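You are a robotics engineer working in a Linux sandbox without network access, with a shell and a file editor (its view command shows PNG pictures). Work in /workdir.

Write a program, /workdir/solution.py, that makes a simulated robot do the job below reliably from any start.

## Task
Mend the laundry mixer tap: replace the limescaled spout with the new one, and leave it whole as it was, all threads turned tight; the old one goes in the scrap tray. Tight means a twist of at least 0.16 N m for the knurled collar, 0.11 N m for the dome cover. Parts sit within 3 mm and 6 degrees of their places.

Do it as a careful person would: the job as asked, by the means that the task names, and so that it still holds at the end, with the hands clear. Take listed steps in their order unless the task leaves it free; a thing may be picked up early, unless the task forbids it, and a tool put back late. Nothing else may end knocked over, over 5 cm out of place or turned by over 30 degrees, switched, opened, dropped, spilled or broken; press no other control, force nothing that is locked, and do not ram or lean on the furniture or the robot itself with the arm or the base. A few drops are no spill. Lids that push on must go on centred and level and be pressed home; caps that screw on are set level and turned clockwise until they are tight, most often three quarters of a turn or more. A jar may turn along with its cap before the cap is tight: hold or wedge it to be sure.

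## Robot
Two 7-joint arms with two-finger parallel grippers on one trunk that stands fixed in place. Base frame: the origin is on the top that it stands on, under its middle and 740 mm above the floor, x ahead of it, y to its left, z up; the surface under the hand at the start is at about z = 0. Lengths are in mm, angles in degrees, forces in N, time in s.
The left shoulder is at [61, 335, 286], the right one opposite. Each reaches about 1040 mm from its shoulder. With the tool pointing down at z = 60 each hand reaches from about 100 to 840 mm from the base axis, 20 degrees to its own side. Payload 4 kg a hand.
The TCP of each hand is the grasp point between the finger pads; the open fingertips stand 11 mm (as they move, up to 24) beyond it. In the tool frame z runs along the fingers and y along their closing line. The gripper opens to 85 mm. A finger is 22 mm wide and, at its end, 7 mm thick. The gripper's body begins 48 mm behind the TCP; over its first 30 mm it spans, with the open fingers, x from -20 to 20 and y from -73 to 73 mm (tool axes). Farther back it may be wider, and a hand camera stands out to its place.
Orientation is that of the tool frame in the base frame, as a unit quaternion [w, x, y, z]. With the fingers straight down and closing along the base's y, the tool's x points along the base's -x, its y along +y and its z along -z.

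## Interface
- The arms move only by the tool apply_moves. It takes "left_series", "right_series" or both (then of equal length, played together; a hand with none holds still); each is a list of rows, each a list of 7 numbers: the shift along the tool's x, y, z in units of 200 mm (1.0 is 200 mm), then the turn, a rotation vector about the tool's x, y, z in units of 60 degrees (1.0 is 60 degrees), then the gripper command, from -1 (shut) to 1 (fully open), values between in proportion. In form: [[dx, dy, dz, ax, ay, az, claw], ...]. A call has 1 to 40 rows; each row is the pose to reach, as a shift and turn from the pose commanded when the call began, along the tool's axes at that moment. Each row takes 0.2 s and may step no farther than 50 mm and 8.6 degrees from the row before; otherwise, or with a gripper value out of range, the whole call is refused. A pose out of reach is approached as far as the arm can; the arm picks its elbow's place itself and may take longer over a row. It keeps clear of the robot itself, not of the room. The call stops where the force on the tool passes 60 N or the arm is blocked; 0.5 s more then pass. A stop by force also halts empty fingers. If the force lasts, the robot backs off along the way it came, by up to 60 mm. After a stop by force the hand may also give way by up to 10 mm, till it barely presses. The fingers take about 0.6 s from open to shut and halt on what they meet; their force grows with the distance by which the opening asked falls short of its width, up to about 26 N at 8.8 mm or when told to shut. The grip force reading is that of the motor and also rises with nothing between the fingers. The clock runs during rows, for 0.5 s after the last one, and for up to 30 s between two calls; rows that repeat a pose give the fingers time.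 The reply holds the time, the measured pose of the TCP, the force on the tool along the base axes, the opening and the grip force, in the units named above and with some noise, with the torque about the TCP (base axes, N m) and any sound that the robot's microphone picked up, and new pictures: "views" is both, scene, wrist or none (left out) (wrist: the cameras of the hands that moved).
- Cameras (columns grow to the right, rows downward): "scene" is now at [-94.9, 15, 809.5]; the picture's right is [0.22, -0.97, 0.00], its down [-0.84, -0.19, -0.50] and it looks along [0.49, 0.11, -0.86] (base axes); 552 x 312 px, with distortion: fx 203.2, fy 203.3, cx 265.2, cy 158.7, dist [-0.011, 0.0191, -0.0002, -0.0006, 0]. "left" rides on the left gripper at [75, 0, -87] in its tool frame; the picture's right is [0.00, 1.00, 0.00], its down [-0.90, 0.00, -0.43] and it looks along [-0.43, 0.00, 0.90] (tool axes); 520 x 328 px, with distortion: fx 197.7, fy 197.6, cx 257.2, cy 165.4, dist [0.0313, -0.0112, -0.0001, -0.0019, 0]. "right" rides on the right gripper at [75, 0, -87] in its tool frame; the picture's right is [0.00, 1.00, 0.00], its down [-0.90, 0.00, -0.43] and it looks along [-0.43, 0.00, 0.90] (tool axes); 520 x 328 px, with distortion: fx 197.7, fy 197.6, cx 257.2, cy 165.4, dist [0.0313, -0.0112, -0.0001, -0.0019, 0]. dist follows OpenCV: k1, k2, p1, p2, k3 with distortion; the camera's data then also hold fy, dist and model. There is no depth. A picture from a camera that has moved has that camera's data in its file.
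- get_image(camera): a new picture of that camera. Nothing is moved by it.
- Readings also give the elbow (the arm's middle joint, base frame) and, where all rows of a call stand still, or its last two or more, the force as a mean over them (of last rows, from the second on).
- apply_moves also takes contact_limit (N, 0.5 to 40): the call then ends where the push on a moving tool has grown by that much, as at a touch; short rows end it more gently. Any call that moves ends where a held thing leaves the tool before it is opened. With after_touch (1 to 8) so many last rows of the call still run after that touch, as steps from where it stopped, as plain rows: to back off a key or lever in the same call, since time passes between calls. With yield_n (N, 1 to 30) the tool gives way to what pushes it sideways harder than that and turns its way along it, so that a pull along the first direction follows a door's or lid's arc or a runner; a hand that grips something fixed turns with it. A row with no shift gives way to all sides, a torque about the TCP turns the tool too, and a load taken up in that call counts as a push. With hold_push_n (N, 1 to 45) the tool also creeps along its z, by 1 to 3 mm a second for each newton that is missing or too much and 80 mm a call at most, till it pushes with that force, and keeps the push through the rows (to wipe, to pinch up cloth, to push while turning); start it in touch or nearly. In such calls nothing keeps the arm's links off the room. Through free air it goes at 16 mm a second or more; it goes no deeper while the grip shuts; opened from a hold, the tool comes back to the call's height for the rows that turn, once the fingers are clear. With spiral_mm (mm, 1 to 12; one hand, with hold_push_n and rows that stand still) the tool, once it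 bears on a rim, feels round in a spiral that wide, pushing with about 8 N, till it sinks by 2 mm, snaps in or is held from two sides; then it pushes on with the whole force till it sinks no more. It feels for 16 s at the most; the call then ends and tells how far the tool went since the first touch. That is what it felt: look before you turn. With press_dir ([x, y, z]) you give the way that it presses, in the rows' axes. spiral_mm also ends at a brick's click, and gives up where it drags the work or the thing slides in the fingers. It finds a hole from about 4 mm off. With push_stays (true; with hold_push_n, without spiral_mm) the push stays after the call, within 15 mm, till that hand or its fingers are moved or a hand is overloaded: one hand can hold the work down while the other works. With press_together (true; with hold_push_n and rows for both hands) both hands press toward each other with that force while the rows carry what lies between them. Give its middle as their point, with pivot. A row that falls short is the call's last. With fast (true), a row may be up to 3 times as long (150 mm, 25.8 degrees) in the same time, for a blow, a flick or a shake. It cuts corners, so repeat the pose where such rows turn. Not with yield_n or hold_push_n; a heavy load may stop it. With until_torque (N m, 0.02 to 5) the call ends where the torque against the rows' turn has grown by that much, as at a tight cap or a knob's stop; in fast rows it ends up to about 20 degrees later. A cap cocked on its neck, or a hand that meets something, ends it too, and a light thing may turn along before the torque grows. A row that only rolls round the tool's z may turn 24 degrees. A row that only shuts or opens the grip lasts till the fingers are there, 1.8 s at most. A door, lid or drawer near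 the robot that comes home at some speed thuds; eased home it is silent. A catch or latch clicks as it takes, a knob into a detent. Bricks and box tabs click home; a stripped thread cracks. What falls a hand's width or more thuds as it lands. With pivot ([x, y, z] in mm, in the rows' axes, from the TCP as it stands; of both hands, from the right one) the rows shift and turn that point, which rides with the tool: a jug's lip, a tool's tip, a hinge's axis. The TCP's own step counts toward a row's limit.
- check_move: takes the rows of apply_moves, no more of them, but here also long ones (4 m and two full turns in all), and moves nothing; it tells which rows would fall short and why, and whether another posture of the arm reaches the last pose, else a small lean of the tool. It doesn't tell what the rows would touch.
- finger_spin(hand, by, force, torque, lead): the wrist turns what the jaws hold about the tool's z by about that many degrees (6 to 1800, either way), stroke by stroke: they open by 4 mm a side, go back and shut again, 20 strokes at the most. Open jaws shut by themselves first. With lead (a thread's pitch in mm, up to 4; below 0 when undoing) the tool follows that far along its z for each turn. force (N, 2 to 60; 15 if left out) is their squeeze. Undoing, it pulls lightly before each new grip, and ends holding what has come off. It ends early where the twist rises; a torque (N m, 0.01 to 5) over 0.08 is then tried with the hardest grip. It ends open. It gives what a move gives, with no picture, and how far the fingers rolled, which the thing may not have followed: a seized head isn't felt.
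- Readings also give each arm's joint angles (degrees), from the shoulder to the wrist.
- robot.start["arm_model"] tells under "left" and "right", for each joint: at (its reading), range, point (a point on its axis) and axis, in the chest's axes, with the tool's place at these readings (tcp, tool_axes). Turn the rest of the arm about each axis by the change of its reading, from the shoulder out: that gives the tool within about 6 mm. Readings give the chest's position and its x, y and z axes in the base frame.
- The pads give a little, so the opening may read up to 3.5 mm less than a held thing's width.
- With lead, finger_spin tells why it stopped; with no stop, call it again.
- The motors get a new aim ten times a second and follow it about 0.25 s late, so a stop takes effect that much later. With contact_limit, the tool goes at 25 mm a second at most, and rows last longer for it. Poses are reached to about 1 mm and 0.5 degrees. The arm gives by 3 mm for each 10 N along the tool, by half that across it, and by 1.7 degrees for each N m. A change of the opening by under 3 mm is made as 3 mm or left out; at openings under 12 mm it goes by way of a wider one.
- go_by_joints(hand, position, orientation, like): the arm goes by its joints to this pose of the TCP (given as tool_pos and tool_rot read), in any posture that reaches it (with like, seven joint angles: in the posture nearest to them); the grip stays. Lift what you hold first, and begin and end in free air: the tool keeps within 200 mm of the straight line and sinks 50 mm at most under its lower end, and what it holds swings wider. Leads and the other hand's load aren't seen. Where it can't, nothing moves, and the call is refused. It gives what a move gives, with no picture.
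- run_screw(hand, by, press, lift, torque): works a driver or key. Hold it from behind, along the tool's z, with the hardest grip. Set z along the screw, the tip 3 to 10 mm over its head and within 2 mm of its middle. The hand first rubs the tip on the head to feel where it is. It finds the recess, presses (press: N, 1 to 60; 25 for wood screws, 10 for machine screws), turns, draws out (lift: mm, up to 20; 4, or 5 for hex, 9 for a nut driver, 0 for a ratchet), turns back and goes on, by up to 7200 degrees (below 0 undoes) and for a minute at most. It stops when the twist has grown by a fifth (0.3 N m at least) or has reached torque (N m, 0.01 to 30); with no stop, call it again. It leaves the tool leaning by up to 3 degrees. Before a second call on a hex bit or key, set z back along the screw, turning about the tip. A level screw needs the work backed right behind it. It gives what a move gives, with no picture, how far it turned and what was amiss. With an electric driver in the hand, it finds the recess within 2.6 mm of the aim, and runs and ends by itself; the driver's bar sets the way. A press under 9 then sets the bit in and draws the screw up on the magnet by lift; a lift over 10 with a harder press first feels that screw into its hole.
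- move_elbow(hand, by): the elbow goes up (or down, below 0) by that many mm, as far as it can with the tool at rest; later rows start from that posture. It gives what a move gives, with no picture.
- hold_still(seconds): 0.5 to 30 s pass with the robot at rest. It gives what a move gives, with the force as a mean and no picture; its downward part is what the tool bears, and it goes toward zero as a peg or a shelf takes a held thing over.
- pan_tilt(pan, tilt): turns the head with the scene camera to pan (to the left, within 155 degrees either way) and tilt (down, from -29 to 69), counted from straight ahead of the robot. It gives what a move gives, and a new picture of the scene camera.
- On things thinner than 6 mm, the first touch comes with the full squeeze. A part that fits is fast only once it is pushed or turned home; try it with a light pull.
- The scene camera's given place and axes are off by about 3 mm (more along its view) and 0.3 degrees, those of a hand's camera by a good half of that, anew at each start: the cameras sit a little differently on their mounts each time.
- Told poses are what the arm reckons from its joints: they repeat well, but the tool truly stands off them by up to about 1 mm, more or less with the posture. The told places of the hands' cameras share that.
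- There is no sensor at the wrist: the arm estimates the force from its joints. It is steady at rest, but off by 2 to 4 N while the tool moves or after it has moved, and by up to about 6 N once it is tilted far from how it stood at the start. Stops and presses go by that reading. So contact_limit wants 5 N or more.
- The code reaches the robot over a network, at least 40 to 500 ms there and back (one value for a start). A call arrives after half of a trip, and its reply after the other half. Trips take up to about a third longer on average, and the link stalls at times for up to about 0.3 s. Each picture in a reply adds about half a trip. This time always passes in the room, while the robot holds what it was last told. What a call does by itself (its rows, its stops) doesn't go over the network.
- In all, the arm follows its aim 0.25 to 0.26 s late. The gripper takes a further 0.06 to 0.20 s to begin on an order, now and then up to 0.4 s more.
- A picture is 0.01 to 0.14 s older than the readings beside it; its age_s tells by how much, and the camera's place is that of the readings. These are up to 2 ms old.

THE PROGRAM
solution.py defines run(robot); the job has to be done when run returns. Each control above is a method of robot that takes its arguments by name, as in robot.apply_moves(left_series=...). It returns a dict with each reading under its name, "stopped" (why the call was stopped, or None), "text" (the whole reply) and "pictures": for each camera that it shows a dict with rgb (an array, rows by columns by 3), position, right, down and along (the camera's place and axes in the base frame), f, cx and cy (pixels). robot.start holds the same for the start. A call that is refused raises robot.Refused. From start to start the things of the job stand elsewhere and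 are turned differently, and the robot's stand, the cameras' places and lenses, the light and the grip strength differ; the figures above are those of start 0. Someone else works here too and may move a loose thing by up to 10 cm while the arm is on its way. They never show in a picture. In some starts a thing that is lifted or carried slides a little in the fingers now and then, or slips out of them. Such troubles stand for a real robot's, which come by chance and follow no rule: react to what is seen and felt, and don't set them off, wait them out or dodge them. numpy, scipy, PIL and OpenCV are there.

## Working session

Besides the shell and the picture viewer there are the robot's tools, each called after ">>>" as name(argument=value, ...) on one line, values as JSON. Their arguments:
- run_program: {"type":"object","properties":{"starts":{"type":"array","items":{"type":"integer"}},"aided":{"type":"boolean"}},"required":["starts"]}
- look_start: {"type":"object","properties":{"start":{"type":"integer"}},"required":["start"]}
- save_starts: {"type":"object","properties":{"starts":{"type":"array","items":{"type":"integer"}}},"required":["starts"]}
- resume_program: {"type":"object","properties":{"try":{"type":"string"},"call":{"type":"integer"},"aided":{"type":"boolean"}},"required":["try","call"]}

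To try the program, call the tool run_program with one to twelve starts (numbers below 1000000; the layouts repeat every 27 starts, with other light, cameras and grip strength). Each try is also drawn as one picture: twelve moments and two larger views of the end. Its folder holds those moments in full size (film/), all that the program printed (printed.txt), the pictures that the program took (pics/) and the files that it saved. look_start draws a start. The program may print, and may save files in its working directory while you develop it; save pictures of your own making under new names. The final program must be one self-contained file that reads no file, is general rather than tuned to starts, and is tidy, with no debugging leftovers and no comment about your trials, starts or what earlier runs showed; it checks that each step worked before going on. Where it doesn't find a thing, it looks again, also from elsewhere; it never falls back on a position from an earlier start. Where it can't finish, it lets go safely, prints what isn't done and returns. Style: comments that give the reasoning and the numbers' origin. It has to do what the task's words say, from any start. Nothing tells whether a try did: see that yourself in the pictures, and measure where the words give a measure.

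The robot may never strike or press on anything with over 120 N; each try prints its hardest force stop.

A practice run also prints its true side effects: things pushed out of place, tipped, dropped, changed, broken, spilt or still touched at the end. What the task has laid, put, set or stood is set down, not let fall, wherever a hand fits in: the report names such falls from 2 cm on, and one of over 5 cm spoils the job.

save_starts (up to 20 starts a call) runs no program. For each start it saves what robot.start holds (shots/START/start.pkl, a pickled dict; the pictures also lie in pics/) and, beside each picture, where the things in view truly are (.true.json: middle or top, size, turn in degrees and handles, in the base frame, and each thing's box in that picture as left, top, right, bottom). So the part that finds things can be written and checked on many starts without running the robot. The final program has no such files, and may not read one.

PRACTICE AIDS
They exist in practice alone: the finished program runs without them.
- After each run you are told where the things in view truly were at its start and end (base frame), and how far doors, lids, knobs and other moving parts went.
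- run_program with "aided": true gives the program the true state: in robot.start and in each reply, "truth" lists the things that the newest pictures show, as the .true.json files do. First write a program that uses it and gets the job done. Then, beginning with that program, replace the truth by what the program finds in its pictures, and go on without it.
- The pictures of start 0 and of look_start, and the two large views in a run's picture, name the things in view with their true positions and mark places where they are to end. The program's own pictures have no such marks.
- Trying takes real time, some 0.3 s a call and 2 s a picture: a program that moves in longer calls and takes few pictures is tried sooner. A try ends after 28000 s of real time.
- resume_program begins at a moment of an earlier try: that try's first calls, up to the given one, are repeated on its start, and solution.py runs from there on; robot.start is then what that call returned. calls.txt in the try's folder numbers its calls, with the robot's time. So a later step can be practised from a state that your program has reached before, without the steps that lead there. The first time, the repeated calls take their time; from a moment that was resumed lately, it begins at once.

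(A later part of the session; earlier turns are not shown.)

```bash
cd /workdir && sed -n 380,850p solution.py
```

```text
    return abs(eye[2]) > 0.7 * np.hypot(eye[0], eye[1])


def plate_outline(_eye):
    return oblong(74.7, 104.7, PLATE_TOP, 30)


def screwed_plate_outline(eye):
    screws = [rim(3.7, PLATE_TOP + 0.5, 12) + [[x, y, 0], 0 * UP] for x in (-55, 55) for y in (-75, 75)]
    return np.concatenate([plate_outline(eye), *screws])


def stem_outline(_eye):
    return oblong(4.5, 4.5, STEM_TOP, 8, trim=1)


def sleeve_outline(eye):
    if not steep(eye):
        return drum(23.8, SLEEVE, eye)
    near = SLEEVE * (eye[2] > 0)
    return np.concatenate([rim(23.8, near), rim(20.2, near)])


def bore_outline(_eye):
    """The sleeve's lower rim, seen down its bore."""
    return rim(20.5, 0)


def tube_outline(eye, radius=8.7):
    """The tube is 21 thick, but in chrome only 17.4 of that show."""
    return rod((35, 0, 31.4), (140, 0, 63.5), radius, eye, 30)


def spout_outline(eye, radius=8.7):
    outlet = [] if steep(eye) else [rod((160, 0, 58), (169, 0, 34), radius, eye, 5)]
    return np.concatenate([sleeve_outline(eye), tube_outline(eye, radius), *outlet])


def handle_outline(eye):
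    """The hub has a red and a blue dot on its top and the square socket below."""
    lever = rod((25, 0, 23.5), (97, 0, 37.5), np.array([2.5, 8.3, 2.5]), eye, 18)
    if not steep(eye):
        return np.concatenate([drum(22.5, 26, eye), lever])
    end = line((98, -7, 38.5), (98, 7, 38.5), 6)
    if eye[2] < 0:
        return np.concatenate([rim(22.5, 0), oblong(4.8, 4.8, 0, 3), lever, end])
    dots = [rim(2.7, 27, 8) + [[6.3, y, 0], 0 * UP] for y in (-5.1, 5.1)]
    return np.concatenate([rim(22, 23)[3:-2], *dots, lever, end])


def dome_outline(eye):
    if not steep(eye):
        return np.concatenate([drum(24, 13, eye), rim(12, 18, 12)])
    return np.concatenate([rim(20.7, 14.5), rim(12.3, 17.5)] if eye[2] > 0 else [rim(24, 0), rim(19.5, 0), rim(12, 18)])


def collar_outline(eye):
    return band(23.7, 19.5, 12, eye)


def ring_outline(eye):
    return band(25, 20.5, 8, eye)


TUBE_MIDDLE = np.array([65.0, 0.0, 40.5])       # on the tube's axis, near a spout's centre of mass


def tube_grip(roll):
    """A spout taken by its tube, with the camera over the sleeve.

    The tube is round, so the hand may roll about it to gain reach. It lies 9 mm beyond the TCP, on the pads.
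    """
    R = tool_axes(180) @ turned(roll * np.array([0.956, 0.0, 0.292]))
    return Pose(TUBE_MIDDLE - 9 * R[:, 2], R)


@dataclass(eq=False)
class Thing:
    name: str
    outline: object
    grip: Pose          # the tool's pose in the thing's frame when it is taken for work
    width: float        # between the pads in that grip
    length: int         # how far its lever or tube stands out; 0 if it is round
    height: float
    lies: tuple         # pitch and roll of the ways it can lie on a flat top, the upright one first
    pinch: tuple        # a place for the fingers that leaves room for the other hand's grip
    girth: tuple        # its width there, and by how much that varies with its lie
    seat: float         # height of its lower rim on the tap
    turns: int = 0      # of its thread

    @property
    def grip_z(self):
        return self.grip.p[2]

    @property
    def middle(self):
        return 0.7 * np.array(self.pinch)

    def depth(self, R):
        """How far its lowest point is below its origin in this attitude."""
        return -(self.outline(R.T @ [0, 1e4, 0])[:, 0] @ R[2]).min()

    def rests(self, grounds=(0,), leans=(0,)):
        """Its lies on grounds of these heights, with one end raised or lowered by these angles."""
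        attitudes = [turned([0, pitch + lean, 0]) @ turned([roll, 0, 0]) for pitch, roll in self.lies for lean in leans]
        rests = [Pose((z + self.depth(R)) * UP, R) for R in attitudes for z in grounds]
        return rests + [flat(SLEEVE_ON_STAND)] * (self is NEW_SPOUT)

    def any_rests(self, levels):
        """How it may end after a fall, round its middle: on or against the table, the stand, the plate or the tap."""
        rests = self.rests(np.linspace(0, PLATE_TOP, levels), (0, -13, 13) if self.length else (0, 30))
        if self not in PARTS:
            rests += [flat(SLEEVE_ON_TAP)]
            rests += [Pose(z * UP, turned([0, pitch, 0])) for z in (110, 125, 140, 155) for pitch in (8, 22)]
        return [rest.shifted(-at(rest.R @ self.middle, 0)) for rest in rests]

    def lie(self, pose, ground=0.0):
        """The plain rest that a pose is within 7 mm and 8 degrees of, or None."""
        rests = self.rests([ground])
        return next((rest for rest in rests if abs(rest.p[2] - pose.p[2]) < 7 and rest.R[2] @ pose.R[2] > 0.99), None)

    def holds(self, overturned):
        """Places for the fingers on it as it lies, the best first, each with its width and that width's slack.

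        They lie along a rising lever or tube. A ring in a corner can still be taken by its wall.
        """
        first = np.array(self.pinch if overturned or self in PARTS else TUBE_MIDDLE)
        shifts = [0] + [shift for shift in (-18, 20, 40, 60) if 0 < first[0] + shift < 0.8 * self.length]
        walls = [(first + [0, y, 0], 7, 5) for y in (-22, 22) if self in (COLLAR, RING) and not overturned]
        return [(first + shift * np.array([0.97, 0, 0.25]), *self.girth) for shift in shifts] + walls

    def support(self, views, pose, end_hidden=False):
        """The round end is much the same in all things, so a lever or tube has to show by itself as well."""
        def piece(eye, far):
            samples = self.outline(eye)
            return samples[(apart(samples[:, 0], 0) > 26) == far]

        return min(fit(views, functools.partial(piece, far=far), pose, [1, 1, 1, 0, 0, 0], reaches=(2, 1.5))[1]
                   for far in {end_hidden, bool(self.length)})


def small_part(name, outline, width, height, margin, seat, turns=0, lies=((0, 0),)):
    """A round part is taken by its wall, with the fingertips a margin above its lower rim and what lies below."""
    grip = hand((margin + tip_length(width)) * UP, 90)
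    return Thing(name, outline, grip, width, 0, height, lies, (0, 0, height / 2), (width, 3.5), seat, turns)


def new_or_old_spout(name, radius):
    lies = ((12, 0), (5, 90), (5, -90), (-8, 180))
    outline = functools.partial(spout_outline, radius=radius)
    return Thing(name, outline, tube_grip(0), 21, 182, 78, lies, (112, 0, 55), (21, 3.5), SLEEVE_ON_TAP)


HANDLE = Thing("handle", handle_outline, hand((4 + tip_length(45)) * UP, 180), 45, 98, 40,
               lies=((0, 0), (8, 90), (8, -90), (-6, 180)), pinch=(58, 0, 30), girth=(11, 9), seat=171)
DOME = small_part("dome cover", dome_outline, 48, 18, 2.0, seat=151, turns=2, lies=((0, 0), (0, 180)))
COLLAR = small_part("collar", collar_outline, 47, 12, 1.5, seat=139, turns=3)
RING = small_part("glide ring", ring_outline, 50, 8, 1.2, seat=130.5)
PARTS = (HANDLE, DOME, COLLAR, RING)
OLD_SPOUT, NEW_SPOUT = new_or_old_spout("old spout", 10.5), new_or_old_spout("new spout", 8.7)


def warmth(view):
    return view.colour[..., 1] + view.colour[..., 2]


def redness(view):
    """1 on the tray, whose red over green is at least 0.75 where that of wood is below 0.55."""
    return np.clip((view.colour[..., 1] - 0.55 - 0.5 * view.colour[..., 2]) / 0.2, 0, 1)


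def woodness(view):
    """1 on the table, which is the warmest large area whatever the light; grey things are 0.65 less warm."""
    table = np.percentile(warmth(view)[(view.clear > 0) & (redness(view) == 0) & (view.rgb[..., 0] > 60)], 90)
    share = 1 - (table - warmth(view)) / 0.65
    glare = np.clip((view.rgb[..., 0] - 235) / 15, 0, 1)      # sunlit wood burns out and loses its colour
    return np.maximum(np.clip((share - 0.35) / 0.3, 0, 1), glare) * (1 - redness(view))


def yellowness(view):
    return view.colour[..., 2]


def brightness(view):
    return view.colour[..., 0]


def shown(views, image_of, pose, points):
    """The mean of an image at some points of a thing."""
    values = []
    for view in views:
        pixels = view.project(pose.place(points))
        values.append(view.read(image_of(view), pixels)[view.sees(pixels)])
    values = np.concatenate(values)
    return float(values.mean()) if len(values) else 0.0


def stands_out(views, pose, inside, around):
    """How well a grey thing with wood round it is seen here; this tells it from the leaflet's drawings."""
    grey = 1 - shown(views, woodness, pose, inside) - shown(views, redness, pose, inside)
    return grey * shown(views, woodness, pose, around)


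def colour_suits(views, thing, pose):
    """Against wood the collar's wall is 0.4 yellower and the ring's 0.55 darker; chrome is neither."""
    wall, ground = rim(22, 10)[:, 0], rim(36, 0)[:, 0]
    yellower, brighter = (shown(views, image_of, pose, wall) - shown(views, image_of, pose, ground)
                          for image_of in (yellowness, brightness))
    seen = COLLAR if yellower > 0.15 else RING if brighter < -0.18 else DOME
    return seen is thing or bool(thing.length and seen is not COLLAR)


# Each finder's bound lies about midway between the scores of the right thing and of a wrong one.

def find_plate(views):
    border = plate_outline(None)[:, 0]
    found = search(views, plate_outline, (400, 0), 450, [flat(0)], np.arange(0, 180, 4), cell=5.0, count=12)
    score, pose = best((score * stands_out(views, pose, border * [0.8, 0.85, 1], border * [1.25, 1.15, 1]), pose)
                       for score, pose in found)
    return pose if score > 0.25 else None


def find_tray(views, centre, radius):
    chart, headings = Chart(centre, radius + 160, 4.0), np.arange(0, 180, 3)
    evidence = chart.blend(views, lambda view: redness(view) - 0.5 * woodness(view), 18)
    scores = np.array([chart.box_means(evidence, 270, 160, heading) for heading in headings])
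    score, pose = next(chart.peaks(scores, headings, 1))
    return pose.raised_to(TRAY_FLOOR) if score > 0.4 and apart(pose.p, at(centre, 0)) < radius + 20 else None


def find_stand(views, centre, radius):
    """The new spout on its wooden stand."""
    tube = line((40, 0, 43), (130, 0, 70), 10)[:, 0]
    board = np.concatenate([line((30, y, 0), (130, y, 0), 10)[:, 0] for y in (-30, 30)])
    found = search(views, spout_outline, centre, radius, [flat(SLEEVE_ON_STAND)], np.arange(0, 360, 4), 2.5, 6)
    score, pose = best((score * (0.4 + 0.6 * stands_out(views, pose, tube, board)), pose) for score, pose in found)
    return pose if score > 0.35 else None


def find_again(view, thing, pose):
    """The exact pose of a thing in a close picture, or None if it no longer lies within 10 mm of the given one.

    The search goes farther than that, since a thing that has been moved a little still half fits its old place.
    """
    headings = pose.heading + (np.arange(-6, 7, 2) if thing.length else np.zeros(1))
    samples = thing.outline(pose.inverse().place(view.position))
    _, found = search([view], lambda _eye: samples, pose.p, 40, [pose.rest], headings, cell=1.0)[0]
    found, support, _ = fit([view], thing.outline, found, [2, 2, 0, 0, 0, 3 * bool(thing.length)])
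    return found if support > 0.45 and apart(found.p, pose.p) < 10 else None


# ---------------------------------------------------------------- one arm

class Arm:
    """Moves in the base frame. The pose last commanded is kept as aim, heading and lean.

    The heading is not wrapped: the last joint turns 175 degrees either way from the bearing, the
    direction from the shoulder to the tool, so the way round to a new heading matters.
    """

    def __init__(self, robot, side):
        self.robot, self.side = robot, side
        self.sign = 1 if side == "left" else -1
        self.shoulder = np.array([61.0, 335.0 * self.sign, 286.0])
        self.holding = None                         # the opening at which it took what it holds
        self.mount, self.axis = np.zeros(6), None   # its camera's correction, and the tap's axis as it sees it
        self.read(robot.start)
        self.claw = min(1.0, self.opening / 42.5 - 1)
        self.take_bearings()

    def read(self, reply):
        def get(key):
            return np.array(reply[f"{self.side}_{key}"], float)

        w, x, y, z = get("tool_rot")
        self.R = Rotation.from_quat([x, y, z, w]).as_matrix()
        self.pos, self.force, self.moment = get("tool_pos"), get("ft_force"), get("moment")
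        self.joints, self.opening, self.text = get("joint angles"), float(get("opening")), reply["text"]

    def adopt(self):
        """Take the measured pose as the commanded one, as the robot does after a stop."""
        self.aim = self.pos.copy()
        heading, self.lean = heading_and_lean(self.R)
        self.heading += wrap(heading - self.heading)

    def take_bearings(self):
        self.heading = self.bearing(self.pos) - self.sign * self.joints[6]
        self.adopt()

    def check_hold(self):
        if self.holding and (self.opening < 0.6 * self.holding or "left the tool" in self.text):
            self.holding = None
            raise Lost("it slipped out of the fingers", self.pos)

    @property
    def pose(self):
        return Pose(self.pos, self.R)

    @property
    def sideways(self):
        return np.linalg.norm(self.lean) > 40

    def bearing(self, p):
        return heading_of(p - self.shoulder)

    def unwound(self, pose):
        heading, lean = heading_and_lean(pose.R)
        bearing = self.bearing(pose.p)
        return pose.p, bearing + wrap(heading - bearing), lean

    def roll(self, pose):
        return abs(self.unwound(pose)[1] - self.bearing(pose.p))

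    def trespass(self, p):
        """How far a place lies within 300 mm of the other arm's shoulder. The robot stops at about 150 from it."""
        return np.maximum(300 - apart(p, self.shoulder * [1, -1, 1]), 0)

    def strain(self, pose):
        """0 for an easy pose, infinite out of reach. The wrist gets from 245 to 730 mm away from the shoulder."""
        span = np.linalg.norm(pose.p - WRIST * pose.R[:, 2] - self.shoulder)
        strain = abs(span - 480) / 240 + (self.roll(pose) / 160) ** 3 + (self.trespass(pose.p) / 100) ** 3
        return strain if 256 < span < 715 else np.inf

    def within_reach(self, pose):
        """The nearest pose at that height whose wrist is neither out of reach nor over the arm's own foot."""
        wrist = pose.p - WRIST * pose.R[:, 2]
        out, farthest = apart(wrist, self.shoulder), np.sqrt(705 ** 2 - (wrist[2] - self.shoulder[2]) ** 2)
        return pose.shifted((np.clip(out, 220, farthest) - out) * along(self.bearing(wrist)))

    def reachable(self, pose):
        return pose if np.isfinite(self.strain(pose)) else self.within_reach(pose)

    def reaches(self, route):
        """Whether the robot itself says that it can follow these poses."""
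        stations = [(self.aim, self.heading, self.lean)]
        for pose in route:
            last, goal = stations[-1], self.unwound(pose)
            n = int(abs(goal[1] - last[1]) // 60) + 1
            stations += [self._between(last, goal, k / n) for k in range(1, n + 1)]
        try:
            return "fall short" not in self.robot.check_move(**self._rows(stations[1:]))["text"]
        except self.robot.Refused:
            return False

    @staticmethod
    def _between(a, b, share):
        return tuple(u + share * (v - u) for u, v in zip(a, b))

    def _rows(self, stations):
        back, rows, turn = tool_axes(self.heading, self.lean).T, [], np.zeros(3)
        for p, heading, lean in stations:
            last, turn = turn, rotvec_of(back @ tool_axes(heading, lean))
            if np.linalg.norm(turn - last) > 180:       # past half a turn the rotation vector has to keep its way round
                turn *= 1 - 360 / np.linalg.norm(turn)
            rows.append([*(back @ (p - self.aim) / 200), *(turn / 60), self.claw])
        return {self.side + "_series": rows}

    def _play(self, stations, **options):
        reply = self.robot.apply_moves(**self._rows(stations), **options)
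        self.read(reply)
        start, (self.aim, self.heading, self.lean) = self.aim, stations[-1]
        stop = reply["stopped"] or ("out of reach" if "out of reach" in self.text else None)
        way = self.aim - start
        if stop and "on the row's line" in self.text and way @ way > 0.01:
            self.aim = start + way * ((self.pos - start) @ way) / (way @ way)
        elif stop:
            self.adopt()
        self.check_hold()
        return stop

    def astray(self):
        """Off its aim with no push to explain it: a hand that gives way after a stop takes the kept aim along."""
        return np.linalg.norm(self.pos - self.aim) > 3.5 and np.linalg.norm(self.force) < 6

    def move(self, p=None, heading=None, lean=None, step=35.0, turn=8.0, **options):
        """A straight move in rows of at most step mm and turn degrees. Gives why it stopped early, or None."""
        start = (self.aim, self.heading, self.lean)
        goal = tuple(old if new is None else new for old, new in zip(start, (p, heading, lean)))
        angle = abs(goal[1] - self.heading) + np.linalg.norm(goal[2] - self.lean)
        n = max(1, int(np.ceil(max(np.linalg.norm(goal[0] - self.aim) / step, angle / turn))))
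        speeds = np.r_[0.3, 0.7, np.ones(n - 1), 0.7, 0.3] if step > 15 and n > 1 else np.ones(n)
        stations = [self._between(start, goal, share) for share in np.cumsum(speeds) / speeds.sum()]
        per_call = int(min(40, 170 * n / max(angle, 1.0)))      # a row's rotation vector has to stay under 180
        for k in range(0, len(stations), per_call):
            stop = self._play(stations[k:k + per_call], **options)
            if stop:
                return stop
        if self.astray():       # perhaps it only lags
            self._play([goal])
        if not self.astray():
            return None
        self.aim = self.pos.copy()
        return self._play([self._between((self.aim, *goal[1:]), goal, share) for share in (0.3, 0.7, 1)], **options)

    def go(self, pose):
        stop = self.move(*self.unwound(pose))
        if stop:
            raise Trouble(f"the {self.side} arm did not arrive: {stop}")
        self.aim = self.aim + 0.15 * (self.pos - self.aim)      # so that the kept aim cannot drift from the robot's

    def rise(self, z):
        """Straight up, and toward the shoulder only where the reach runs out, once the low things are passed."""
        goal = self.reachable(Pose(at(self.aim, z), self.R)).p
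        for p in [at(self.aim, min(z, 120))] * int(apart(goal, self.aim) > 0) + [goal]:
            if self.aim[2] < p[2] - 1 and self.move(p):
                raise Trouble(f"the {self.side} arm could not rise")

    def lift_elbow(self):
        """The elbow sinks sideways as the wrist turns to and fro; high up it is clear of the room."""
        if abs(self.joints[2]) > 45:
            self.read(self.robot.move_elbow(hand=self.side, by=250))
            self.check_hold()

    def travel(self, pose, z=CLEAR_Z):
        """Up to z, across, and down to the pose. A hand that comes from higher up crosses above the leaflet."""
        self.rise(z)
        self.lift_elbow()
        self.go(self.reachable(pose.raised_to(max(z, pose.p[2], min(self.aim[2], LOOK_Z)))))
        self.lift_elbow()
        if np.linalg.norm(pose.p - self.aim) > 1:
            self.go(pose)

    def swing(self, pose):
        """Turn the tool far by the joints, which keeps the elbow up. In one go it would sag more than is allowed."""
        start, end = (self.aim, self.heading, self.lean), self.unwound(pose)
        for share in (0, 0.5, 1):       # the first step only untwists the arm
            tool = hand(*self._between(start, end, share))
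            x, y, z, w = Rotation.from_matrix(tool.R).as_quat()
            like = [-self.sign * self.bearing(tool.p - WRIST * tool.R[:, 2]), 10, 0, 100, 0, 70, 0]
            goal = {"position": list(tool.p), "orientation": [w, x, y, z], "like": like}
            for _ in range(3):      # the robot's search for a way does not always find one
                with contextlib.suppress(self.robot.Refused):
                    self.read(self.robot.go_by_joints(hand=self.side, **goal))
                    break
            else:
                self.go(tool)
            self.take_bearings()
            self.check_hold()

    def line_up(self, pose):
        """Come down the last 8 mm to a pose, taking out on the way what the arm stands off sideways."""
        p, heading, lean = self.unwound(pose)
        self.move(p + 8 * UP, self.heading + wrap(heading - self.heading), lean, step=12)
        for above in (4.0, 0.0):
            self.move(p + above * UP - at(self.pos - self.aim, 0), step=12)

    def lower(self, z, step=2.0):
        """Down to z or till something bears, and gives the height. A brush stops a call too, so it tries again."""
        for _ in range(12):
            before = self.pos[2]
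            self.move(at(self.aim, z), step=step, contact_limit=7)
            self.aim[2], step = self.pos[2], min(step, 2.0)
            if self.pos[2] < z + 1 or before - self.pos[2] < 1:
                break
        return self.pos[2]

    def wriggle(self):
        """Feel round for the bore with a thing that bears on an edge."""
        self._play([(self.aim, self.heading, self.lean)] * 2, hold_push_n=10, spiral_mm=3,
                   press_dir=list(self.R.T @ -UP))
        self.adopt()

    def look(self):
        return View(self.robot.get_image(camera=self.side)["pictures"][self.side], self.opening, self.mount)

    def jaws(self, opening):
        self.holding = None
        self.claw = float(np.clip(opening / 42.5 - 1, -1, 1))
        self._play([(self.aim, self.heading, self.lean)])

    def grasp(self, width, slack=3.5):
```

```bash
cd /workdir && sed -n 850,1230p solution.py
```

```text
    def grasp(self, width, slack=3.5):
        """Shut the jaws, and tell whether they hold something that wide; the pads give by up to 3.5 mm."""
        self.jaws(0)
        self.holding = self.opening if abs(self.opening - width) < slack else None
        return bool(self.holding)


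# ---------------------------------------------------------------- room

class Obstacle:
    """Something with a top, and a distance to it as seen from above."""

    def room(self, points, R, width=48):
        """What a hand leaves free beside it as it comes down to these points and shuts on something that wide."""
        discs = [(0, 0, -60, 45), (0, 0, -150, 45), (CAMERA_OFFSET, 0, -60, 30)]      # tool x, y, z, and radius
        for side in (-1, 1):    # fingertips, shut and open; then fingers and knuckles
            discs += [(x, side * (opening / 2 + 4), 25, 7) for x in (-5, 5) for opening in (width, width + PLAY)]
            discs += [(0, side * ((width + PLAY) / 2 + 15), -10, 14), (0, side * 53, -35, 22)]
        room = np.full(points.shape[:-1], 100.0)
        for *offset, radius in discs:
            centres = points + R @ offset
            room = np.where(centres[..., 2] < self.top + 5, np.minimum(room, self.distance(centres) - radius), room)
        return room


@dataclass
class Block(Obstacle):
    pose: Pose
    back: float
    front: float
    half_width: float
    top: float
    rounding: float = 0     # a margin all round

    def distance(self, points):
        local = (points - self.pose.p) @ turned(self.pose.heading * UP)
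        dx = np.maximum(np.maximum(self.back - local[..., 0], local[..., 0] - self.front), 0)
        return np.hypot(dx, np.maximum(abs(local[..., 1]) - self.half_width, 0)) - self.rounding


class Clutter(Obstacle):
    """All that is neither bare table nor a known thing. It is taken to be as high as the leaflet."""
    top = 270.0

    def __init__(self, views, centre, known):
        self.chart = Chart(centre, 600, 5.0)
        covered = self.chart.blend(views, woodness, 0) < 0.45
        covered &= np.min([block.distance(self.chart.points) for block in known], axis=0) > 30
        covered = cv2.morphologyEx(covered.astype(np.uint8), cv2.MORPH_OPEN, np.ones((4, 4)))
        self.distances = cv2.distanceTransform(1 - covered, cv2.DIST_L2, 5) * self.chart.cell

    def distance(self, points):
        cells = (points - self.chart.points[0, 0])[..., 1::-1] / self.chart.cell
        return View.read(self.distances, cells.reshape(-1, 2)).reshape(points.shape[:-1])


def footprint(thing, pose):
    return Block(pose, 0, max(0, thing.length - 20), 0, pose.p[2] + thing.height, rounding=25)


# ---------------------------------------------------------------- the job

class Job:
    def __init__(self, robot):
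        self.robot = robot
        self.arms = [Arm(robot, "left"), Arm(robot, "right")]
        self.arm = self.worker = self.arms[0]       # the arm over the table, and the one chosen for the small parts
        self.tap = self.tray = self.stand = self.clutter = None
        self.before = self.homes = None     # pictures of the untouched scene, and where they show the two spouts
        self.laid = {}                  # poses of the loose things
        self.load = None                # the thing that is carried, the rest to lay it in, and the grip
        self.stray = None               # where to seek the thing in work, while its pose is not known
        self.misses = []                # pinches that found nothing: the thing's place, the arm and its fingertips
        self.unfit = []                 # spots that turned out not to be free, or not to serve
        self.inverted = False           # whether the collar, whose faces look alike, was felt to be upside down

    def steps(self):
        return [("find the tap, the tray and the new spout", self.survey, None),
                *((f"take off the {part.name}", self.remove, part) for part in PARTS),
                ("put the old spout in the tray", self.scrap, OLD_SPOUT),
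                ("fit the new spout", self.fit_spout, NEW_SPOUT),
                *((f"put back the {part.name}", self.refit, part) for part in (RING, COLLAR, DOME)),
                ("set the spout straight and put back the handle", self.finish, HANDLE)]

    def insist(self, step, thing):
        """Do a step. After a trouble let go, find again what has strayed, and begin the step anew."""
        for attempt in range(10):
            try:
                if attempt:
                    self.let_go()
                if self.stray is not None:
                    self.recover(thing)
                step(thing)
                return True
            except (Trouble, self.robot.Refused) as trouble:
                print(f"{thing.name if thing else 'survey'}: {trouble}")
                if isinstance(trouble, Lost):
                    self.stray = trouble.near
        return False

    def let_go(self):
        for arm in self.arms:
            if arm.sideways:
                self.park(arm)
        if self.load and self.arm.holding:
            self.stray = self.lay_down(over=Clutter.top).p
        self.load = None
        self.arm.jaws(self.arm.opening + PLAY)
        self.arm.rise(LOOK_Z)

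    def withdraw(self):
        for _ in range(3):
            with contextlib.suppress(Trouble, self.robot.Refused):
                self.let_go()
                self.park(self.arm)
                return

    # ---- finding the way about

    def park(self, arm):
        """High at its own side, where the other arm has the 200 mm of room that the robot keeps."""
        place = np.array([300.0, 440.0 * arm.sign, 420.0])
        if arm.sideways:
            arm.swing(hand(place, arm.bearing(place)))
        else:
            arm.travel(hand(place, arm.bearing(place)), z=max(arm.aim[2], 330))

    def use(self, arm):
        if arm is not self.arm:
            self.park(self.arm)
        self.arm = arm
        if arm.axis is not None:
            self.tap = Pose(arm.axis, self.tap.R)
        return arm

    def circle(self, centre, z, turns=(-120, 0, 120), out=0):
        """Pictures from several headings, with the camera so far out from the centre."""
        arm, views = self.arm, []
        for heading in arm.bearing(centre) + np.array(turns) * (1 if arm.heading < arm.bearing(centre) else -1):
            pose = camera_over(centre + out * along(heading), z, heading)
            with contextlib.suppress(Trouble):      # a picture from short of its place serves as well
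                arm.travel(arm.within_reach(pose), z if views or not out else LOOK_Z)
            views.append(arm.look())
        return views

    def look_with(self, place):
        """Take the arm that gets round a place most easily, with its fingers out of the picture's middle."""
        def effort(arm):
            return abs(apart(place, arm.shoulder) - 430) + 3 * arm.trespass(place) - 100 * (arm is self.arm)

        self.use(min(self.arms, key=effort)).jaws(85)
        return self.arm

    def surround(self, place):
        """A place from three sides, so that heights show and the tap hides nothing from all of them."""
        self.look_with(place)
        return self.circle(place, LOOK_Z, out=110)

    def places(self, near):
        """Where to look: near the given place, then all over the table. Each look covers 170 mm round it."""
        places = [at((x, y), 0) for x in (150, 400, 650) for y in range(-500, 501, 250)]
        return [np.clip(near, (120, -550, 0), (700, 550, 0))] + sorted(places, key=lambda p: apart(p, near))

    def hunt(self, name, find, near):
        for place in self.places(near):
            found = find(self.surround(place), place, 170)
            if found is not None:
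                return found
        raise Trouble(f"cannot find the {name}")

    def fit_plate(self, views, plate):
        """Seen from opposite headings, an error of the camera's mount shifts the plate both ways and so shows.

        A large error needs a long reach, but a long reach may catch on a shadow: the best of three fits counts.
        """
        outline = screwed_plate_outline
        _, plate = search(views, outline, plate.p, 25, [flat(0)], plate.heading + np.arange(-6, 7), cell=1.5)[0]
        spreads = [4, 4, 0, 0, 0, 1], [2, 2, 2.5, 0.2, 0.2, 0.2]
        fits = [fit(views, outline, plate, *spreads, np.geomspace(reach, 1.5, reach + 1)) for reach in (3, 7, 12)]
        plate, support, mount = max(fits, key=lambda result: result[1])
        if support < 0.58:
            return None
        self.arm.mount += mount
        return plate

    def sight_stem(self):
        """The parts have about 1 mm of play, and each arm is off by as much: each has to see the axis for itself."""
        for z in (260, 240):
            if self.arm.axis is None:
                self.arm.jaws(85)
                views = self.circle(self.tap.p, z)
                self.fit_plate(views, self.tap)
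                _, tap = search(views, stem_outline, self.tap.p, 6, [flat(0)], [self.tap.heading], cell=0.75)[0]
                tap, support, mount = fit(views, stem_outline, tap, [1, 1, 0, 0, 0, 0], [1, 1, 0, 0, 0, 0])
                if support > 0.75:
                    self.tap, self.arm.axis = tap, tap.p
                    self.arm.mount += mount
        if self.arm.axis is None:
            raise Trouble("cannot see the tap's stem")

    def overviews(self):
        yield View(self.robot.get_image(camera="scene")["pictures"]["scene"])
        for pan, tilt in ((0, 60), (35, 55), (-35, 55), (0, 40)):
            yield View(self.robot.pan_tilt(pan=pan, tilt=tilt)["pictures"]["scene"])

    def survey(self, _):
        for arm in self.arms:
            self.park(arm)
        for overview in self.overviews():
            plate = find_plate([overview])
            if plate is not None:
                self.arm = min(self.arms, key=lambda arm: apart(arm.shoulder, plate.p))
                self.before = self.circle(plate.p, 350, (-135, -45, 45, 135))
                plate = self.fit_plate(self.before, plate)
                if plate is not None:
                    break
                self.park(self.arm)
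        else:
            raise Trouble("cannot find the tap")
        ends = plate.heading, plate.heading + 180      # lever and spout point along the plate's short side
        _, handle = search(self.before, handle_outline, plate.p, 2, [flat(HANDLE.seat)], ends)[0]
        self.tap = Pose(plate.p, handle.R)
        views = self.before + [overview]
        self.tray = find_tray(views, self.tap.p, 450) or self.hunt("scrap tray", find_tray, self.tap.p)
        glimpse = find_stand(self.before, self.tap.p, 400) or find_stand([overview], self.tap.p, 400) or self.tap
        self.stand = self.laid[NEW_SPOUT] = self.hunt("new spout", find_stand, glimpse.place([50, 0, 0]))
        self.homes = np.array([self.tap.p, self.stand.p])
        self.clutter = Clutter(views, self.tap.p, self.blocks())
        self.worker = min(self.arms, key=self.labour)

    def blocks(self, without=None):
        """The plate, the tap and its spout; the stand, its peg and post; the tray's floor and walls; loose things."""
        blocks = [Block(self.tap, -75, 75, 105, PLATE_TOP), Block(self.tap, -25, 25, 25, 210),
                  Block(self.tap, 0, 182, 12, 210), Block(self.stand, -45, 182, 40, 25),
                  Block(self.stand, -17, 17, 17, 43), Block(self.stand, 152, 182, 20, 50),
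                  Block(self.tray, -135, 135, 80, TRAY_FLOOR)]
        for side in (-1, 1):
            blocks += [Block(self.tray, 133 * side - 2, 133 * side + 2, 80, 28),
                       Block(self.tray @ Pose.level([0, 78 * side, 0]), -135, 135, 2, 28)]
        blocks += [footprint(thing, pose) for thing, pose in self.laid.items() if thing is not without]
        return blocks + [self.clutter] * bool(self.clutter)

    def choose_spot(self, arm, thing, tool, blocks):
        """The cost and place of the best spot to lay a thing, with the tool's pose given from that place.

        The cost is the way from the tap in mm, plus surcharges for the ends of the arm's reach, the
        nearness of the robot's own trunk and other arm, a turned wrist, and less than 25 mm of room.
        """
        points = Chart(self.tap.p, 450, 10.0).points.reshape(-1, 3)
        points = points[(abs(apart(points, arm.shoulder) - 475) < 195) & (points[:, 0] > 100)]
        bearings = np.array([arm.bearing(p) for p in points])
        effort = (apart(points, self.tap.p) + 3 * np.maximum(abs(apart(points, arm.shoulder) - 470) - 120, 0)
                  + 3 * np.maximum(260 - apart(points, 0), 0) + 6 * arm.trespass(points))
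        room = np.min([block.room(points + tool.p[2] * UP, tool_axes(heading))
                       for block in blocks for heading in range(0, 360, 45)], axis=0)
        options = []
        for heading in range(0, 360, 30):
            origins = points - at(turned(heading * UP) @ tool.p, 0)
            free = np.min([room] + [block.distance(origins + r * along(heading)) - 30
                                    for block in blocks for r in range(0, thing.length, 42)], axis=0)
            turn = np.maximum(*(abs(wrap(heading + held.heading - bearings)) for held in (tool, thing.grip)))
            cost = effort + 0.3 * turn + 8 * np.maximum(25 - free, 0) + 1e4 * ((free < 3) | (turn > 100))
            options.append((-cost.min(), Pose.level(origins[cost.argmin()], heading)))
        gain, spot = best(options)
        return -gain, spot

    def labour(self, arm):
        """What it would cost this arm to take the handle and to lay out all four parts."""
        total, blocks = 300 * arm.strain(self.on_tap(HANDLE) @ HANDLE.grip), self.blocks()
        for part in PARTS:
            cost, spot = self.choose_spot(arm, part, part.grip, blocks)
            blocks.append(footprint(part, spot))
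            total += cost
        return total

    # ---- taking and laying

    def on_tap(self, thing):
        return self.tap.raised_to(thing.seat)

    def take(self, tool, width, lead=20.0):
        """Down round a thing, feeling the way, and shut the jaws on it."""
        self.arm.line_up(tool.shifted(lead * UP))
        return self.arm.lower(tool.p[2], step=4) < tool.p[2] + 2.5 and self.arm.grasp(width)

    def lift(self, thing, grip, z):
        """Draw a thing up gently; once it is free it counts as carried. A spout weighs 4 of the 14 N."""
        self.load = None
        self.laid.pop(thing, None)
        if self.arm.move(at(self.arm.aim, z), step=4, contact_limit=14):
            raise Trouble("it does not come free")
        attitude = (self.arm.pose @ grip.inverse()).rest.R
        self.load = thing, Pose(thing.depth(attitude) * UP, attitude), grip

    def lay_down(self, over=STEM_TOP):
        """Carry the load over things that high to a free spot, and let go only once the table bears it."""
        arm, (thing, rest, grip) = self.arm, self.load
        cost, spot = self.choose_spot(arm, thing, rest @ grip, self.blocks() + self.unfit)
        if cost > 1e4:
            raise Trouble("there is no free spot for it")
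        tool = spot @ rest @ grip
        try:
            arm.travel(tool.shifted(30 * UP), z=over + 20 + tool.p[2])
            gap = arm.lower(tool.p[2] - 20) - tool.p[2]
            if gap > 2 * SLIDE:
                raise Trouble("something is in the way on the table")
        except Trouble:
            if arm.holding:     # then the fault is the spot's
                self.unfit.append(footprint(thing, spot))
            raise
        arm.jaws(arm.opening + 18)
        self.load = None
        arm.rise(100)
        return spot @ rest

    def approach(self, thing, pose):
        """The best (merit, arm, tool pose) for taking an upright thing; the merit is about the room in mm."""
        blocks, options = self.blocks(without=thing), []
        for turn in np.arange(0, 360, 360 if thing.length else 15):
            tool = pose.spun(turn) @ thing.grip
            stations = [tool, camera_over(pose.p, tool.p[2] + 90, tool.heading)]
            room = min(20, *(block.room(station.p, station.R, thing.width) for block in blocks for station in stations))
            stations += [self.on_tap(thing) @ thing.grip] * (thing is HANDLE)
            for arm in self.arms:
                if max(arm.roll(station) for station in stations) < 165:
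                    strain = max(arm.strain(station) for station in stations)
                    options.append((room - strain + 2 * (arm is self.worker), arm, tool))
        return best(options + [(-np.inf, self.worker, tool)])

    def look_at(self, thing):
        """Bring a laid thing's pose up to date: someone may have moved it."""
        pose = find_again(self.arm.look(), thing, self.laid[thing])
        if pose is None:
            raise Lost("it no longer lies where it was", self.laid[thing].p)
        self.laid[thing] = pose
        return pose

    def slide_on(self, thing, grip, z):
        """Lower a thing on the tap till the TCP is at about z, and give by how much it ends above that.

        Where it hangs up, feel round for the bore for as long as that gains anything. A round part that
        then stays under 14 mm has slid far in the fingers; it is round the tap and cannot fall off.
        """
        arm, start, gaps = self.arm, self.arm.aim[2], [np.inf] * 2
        while True:
            gaps.append(arm.lower(z - 8, step=3) - z)
            if gaps[-1] < (SLIDE if len(gaps) == 3 or thing.length else 14):
                arm.jaws(max(thing.width + 14, 45))
                self.load = None
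                return gaps[-1]
            if gaps[-3] - gaps[-1] < 8:
                break
            arm.wriggle()
        self.lift(thing, grip, start)
        raise Trouble("it does not go on")

    # ---- the small parts

    def grip_on_tap(self, part, roll=0):
        """The handle is taken in line with its lever, a round part with the wrist rolled from its middle."""
        tool = self.on_tap(part) @ part.grip
        return tool if part.length else hand(tool.p, self.arm.bearing(tool.p) + roll)

    def unscrew(self, part):
        """In strokes of a third of a turn, rising with the thread. A free part follows a short pull."""
        arm = self.arm
        start, z = arm.heading, arm.aim[2]
        for stroke in range(1, 3 * part.turns + 7):
            if arm.move(at(arm.aim, z + stroke * PITCH / 3), start + 120, turn=12, step=10):
                raise Trouble("it does not turn")
            if stroke >= 3 * part.turns - 1:
                low = arm.pos[2]
                arm.move(arm.aim + 2.5 * UP)
                if arm.pos[2] - low > 1.5:
                    return
                arm.move(arm.aim - 2.5 * UP)
            arm.jaws(part.width + 14)
            arm.move(heading=start, turn=12, step=10)
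            arm.lift_elbow()
            if not arm.grasp(part.width):
                raise Trouble("the fingers lost it")
```

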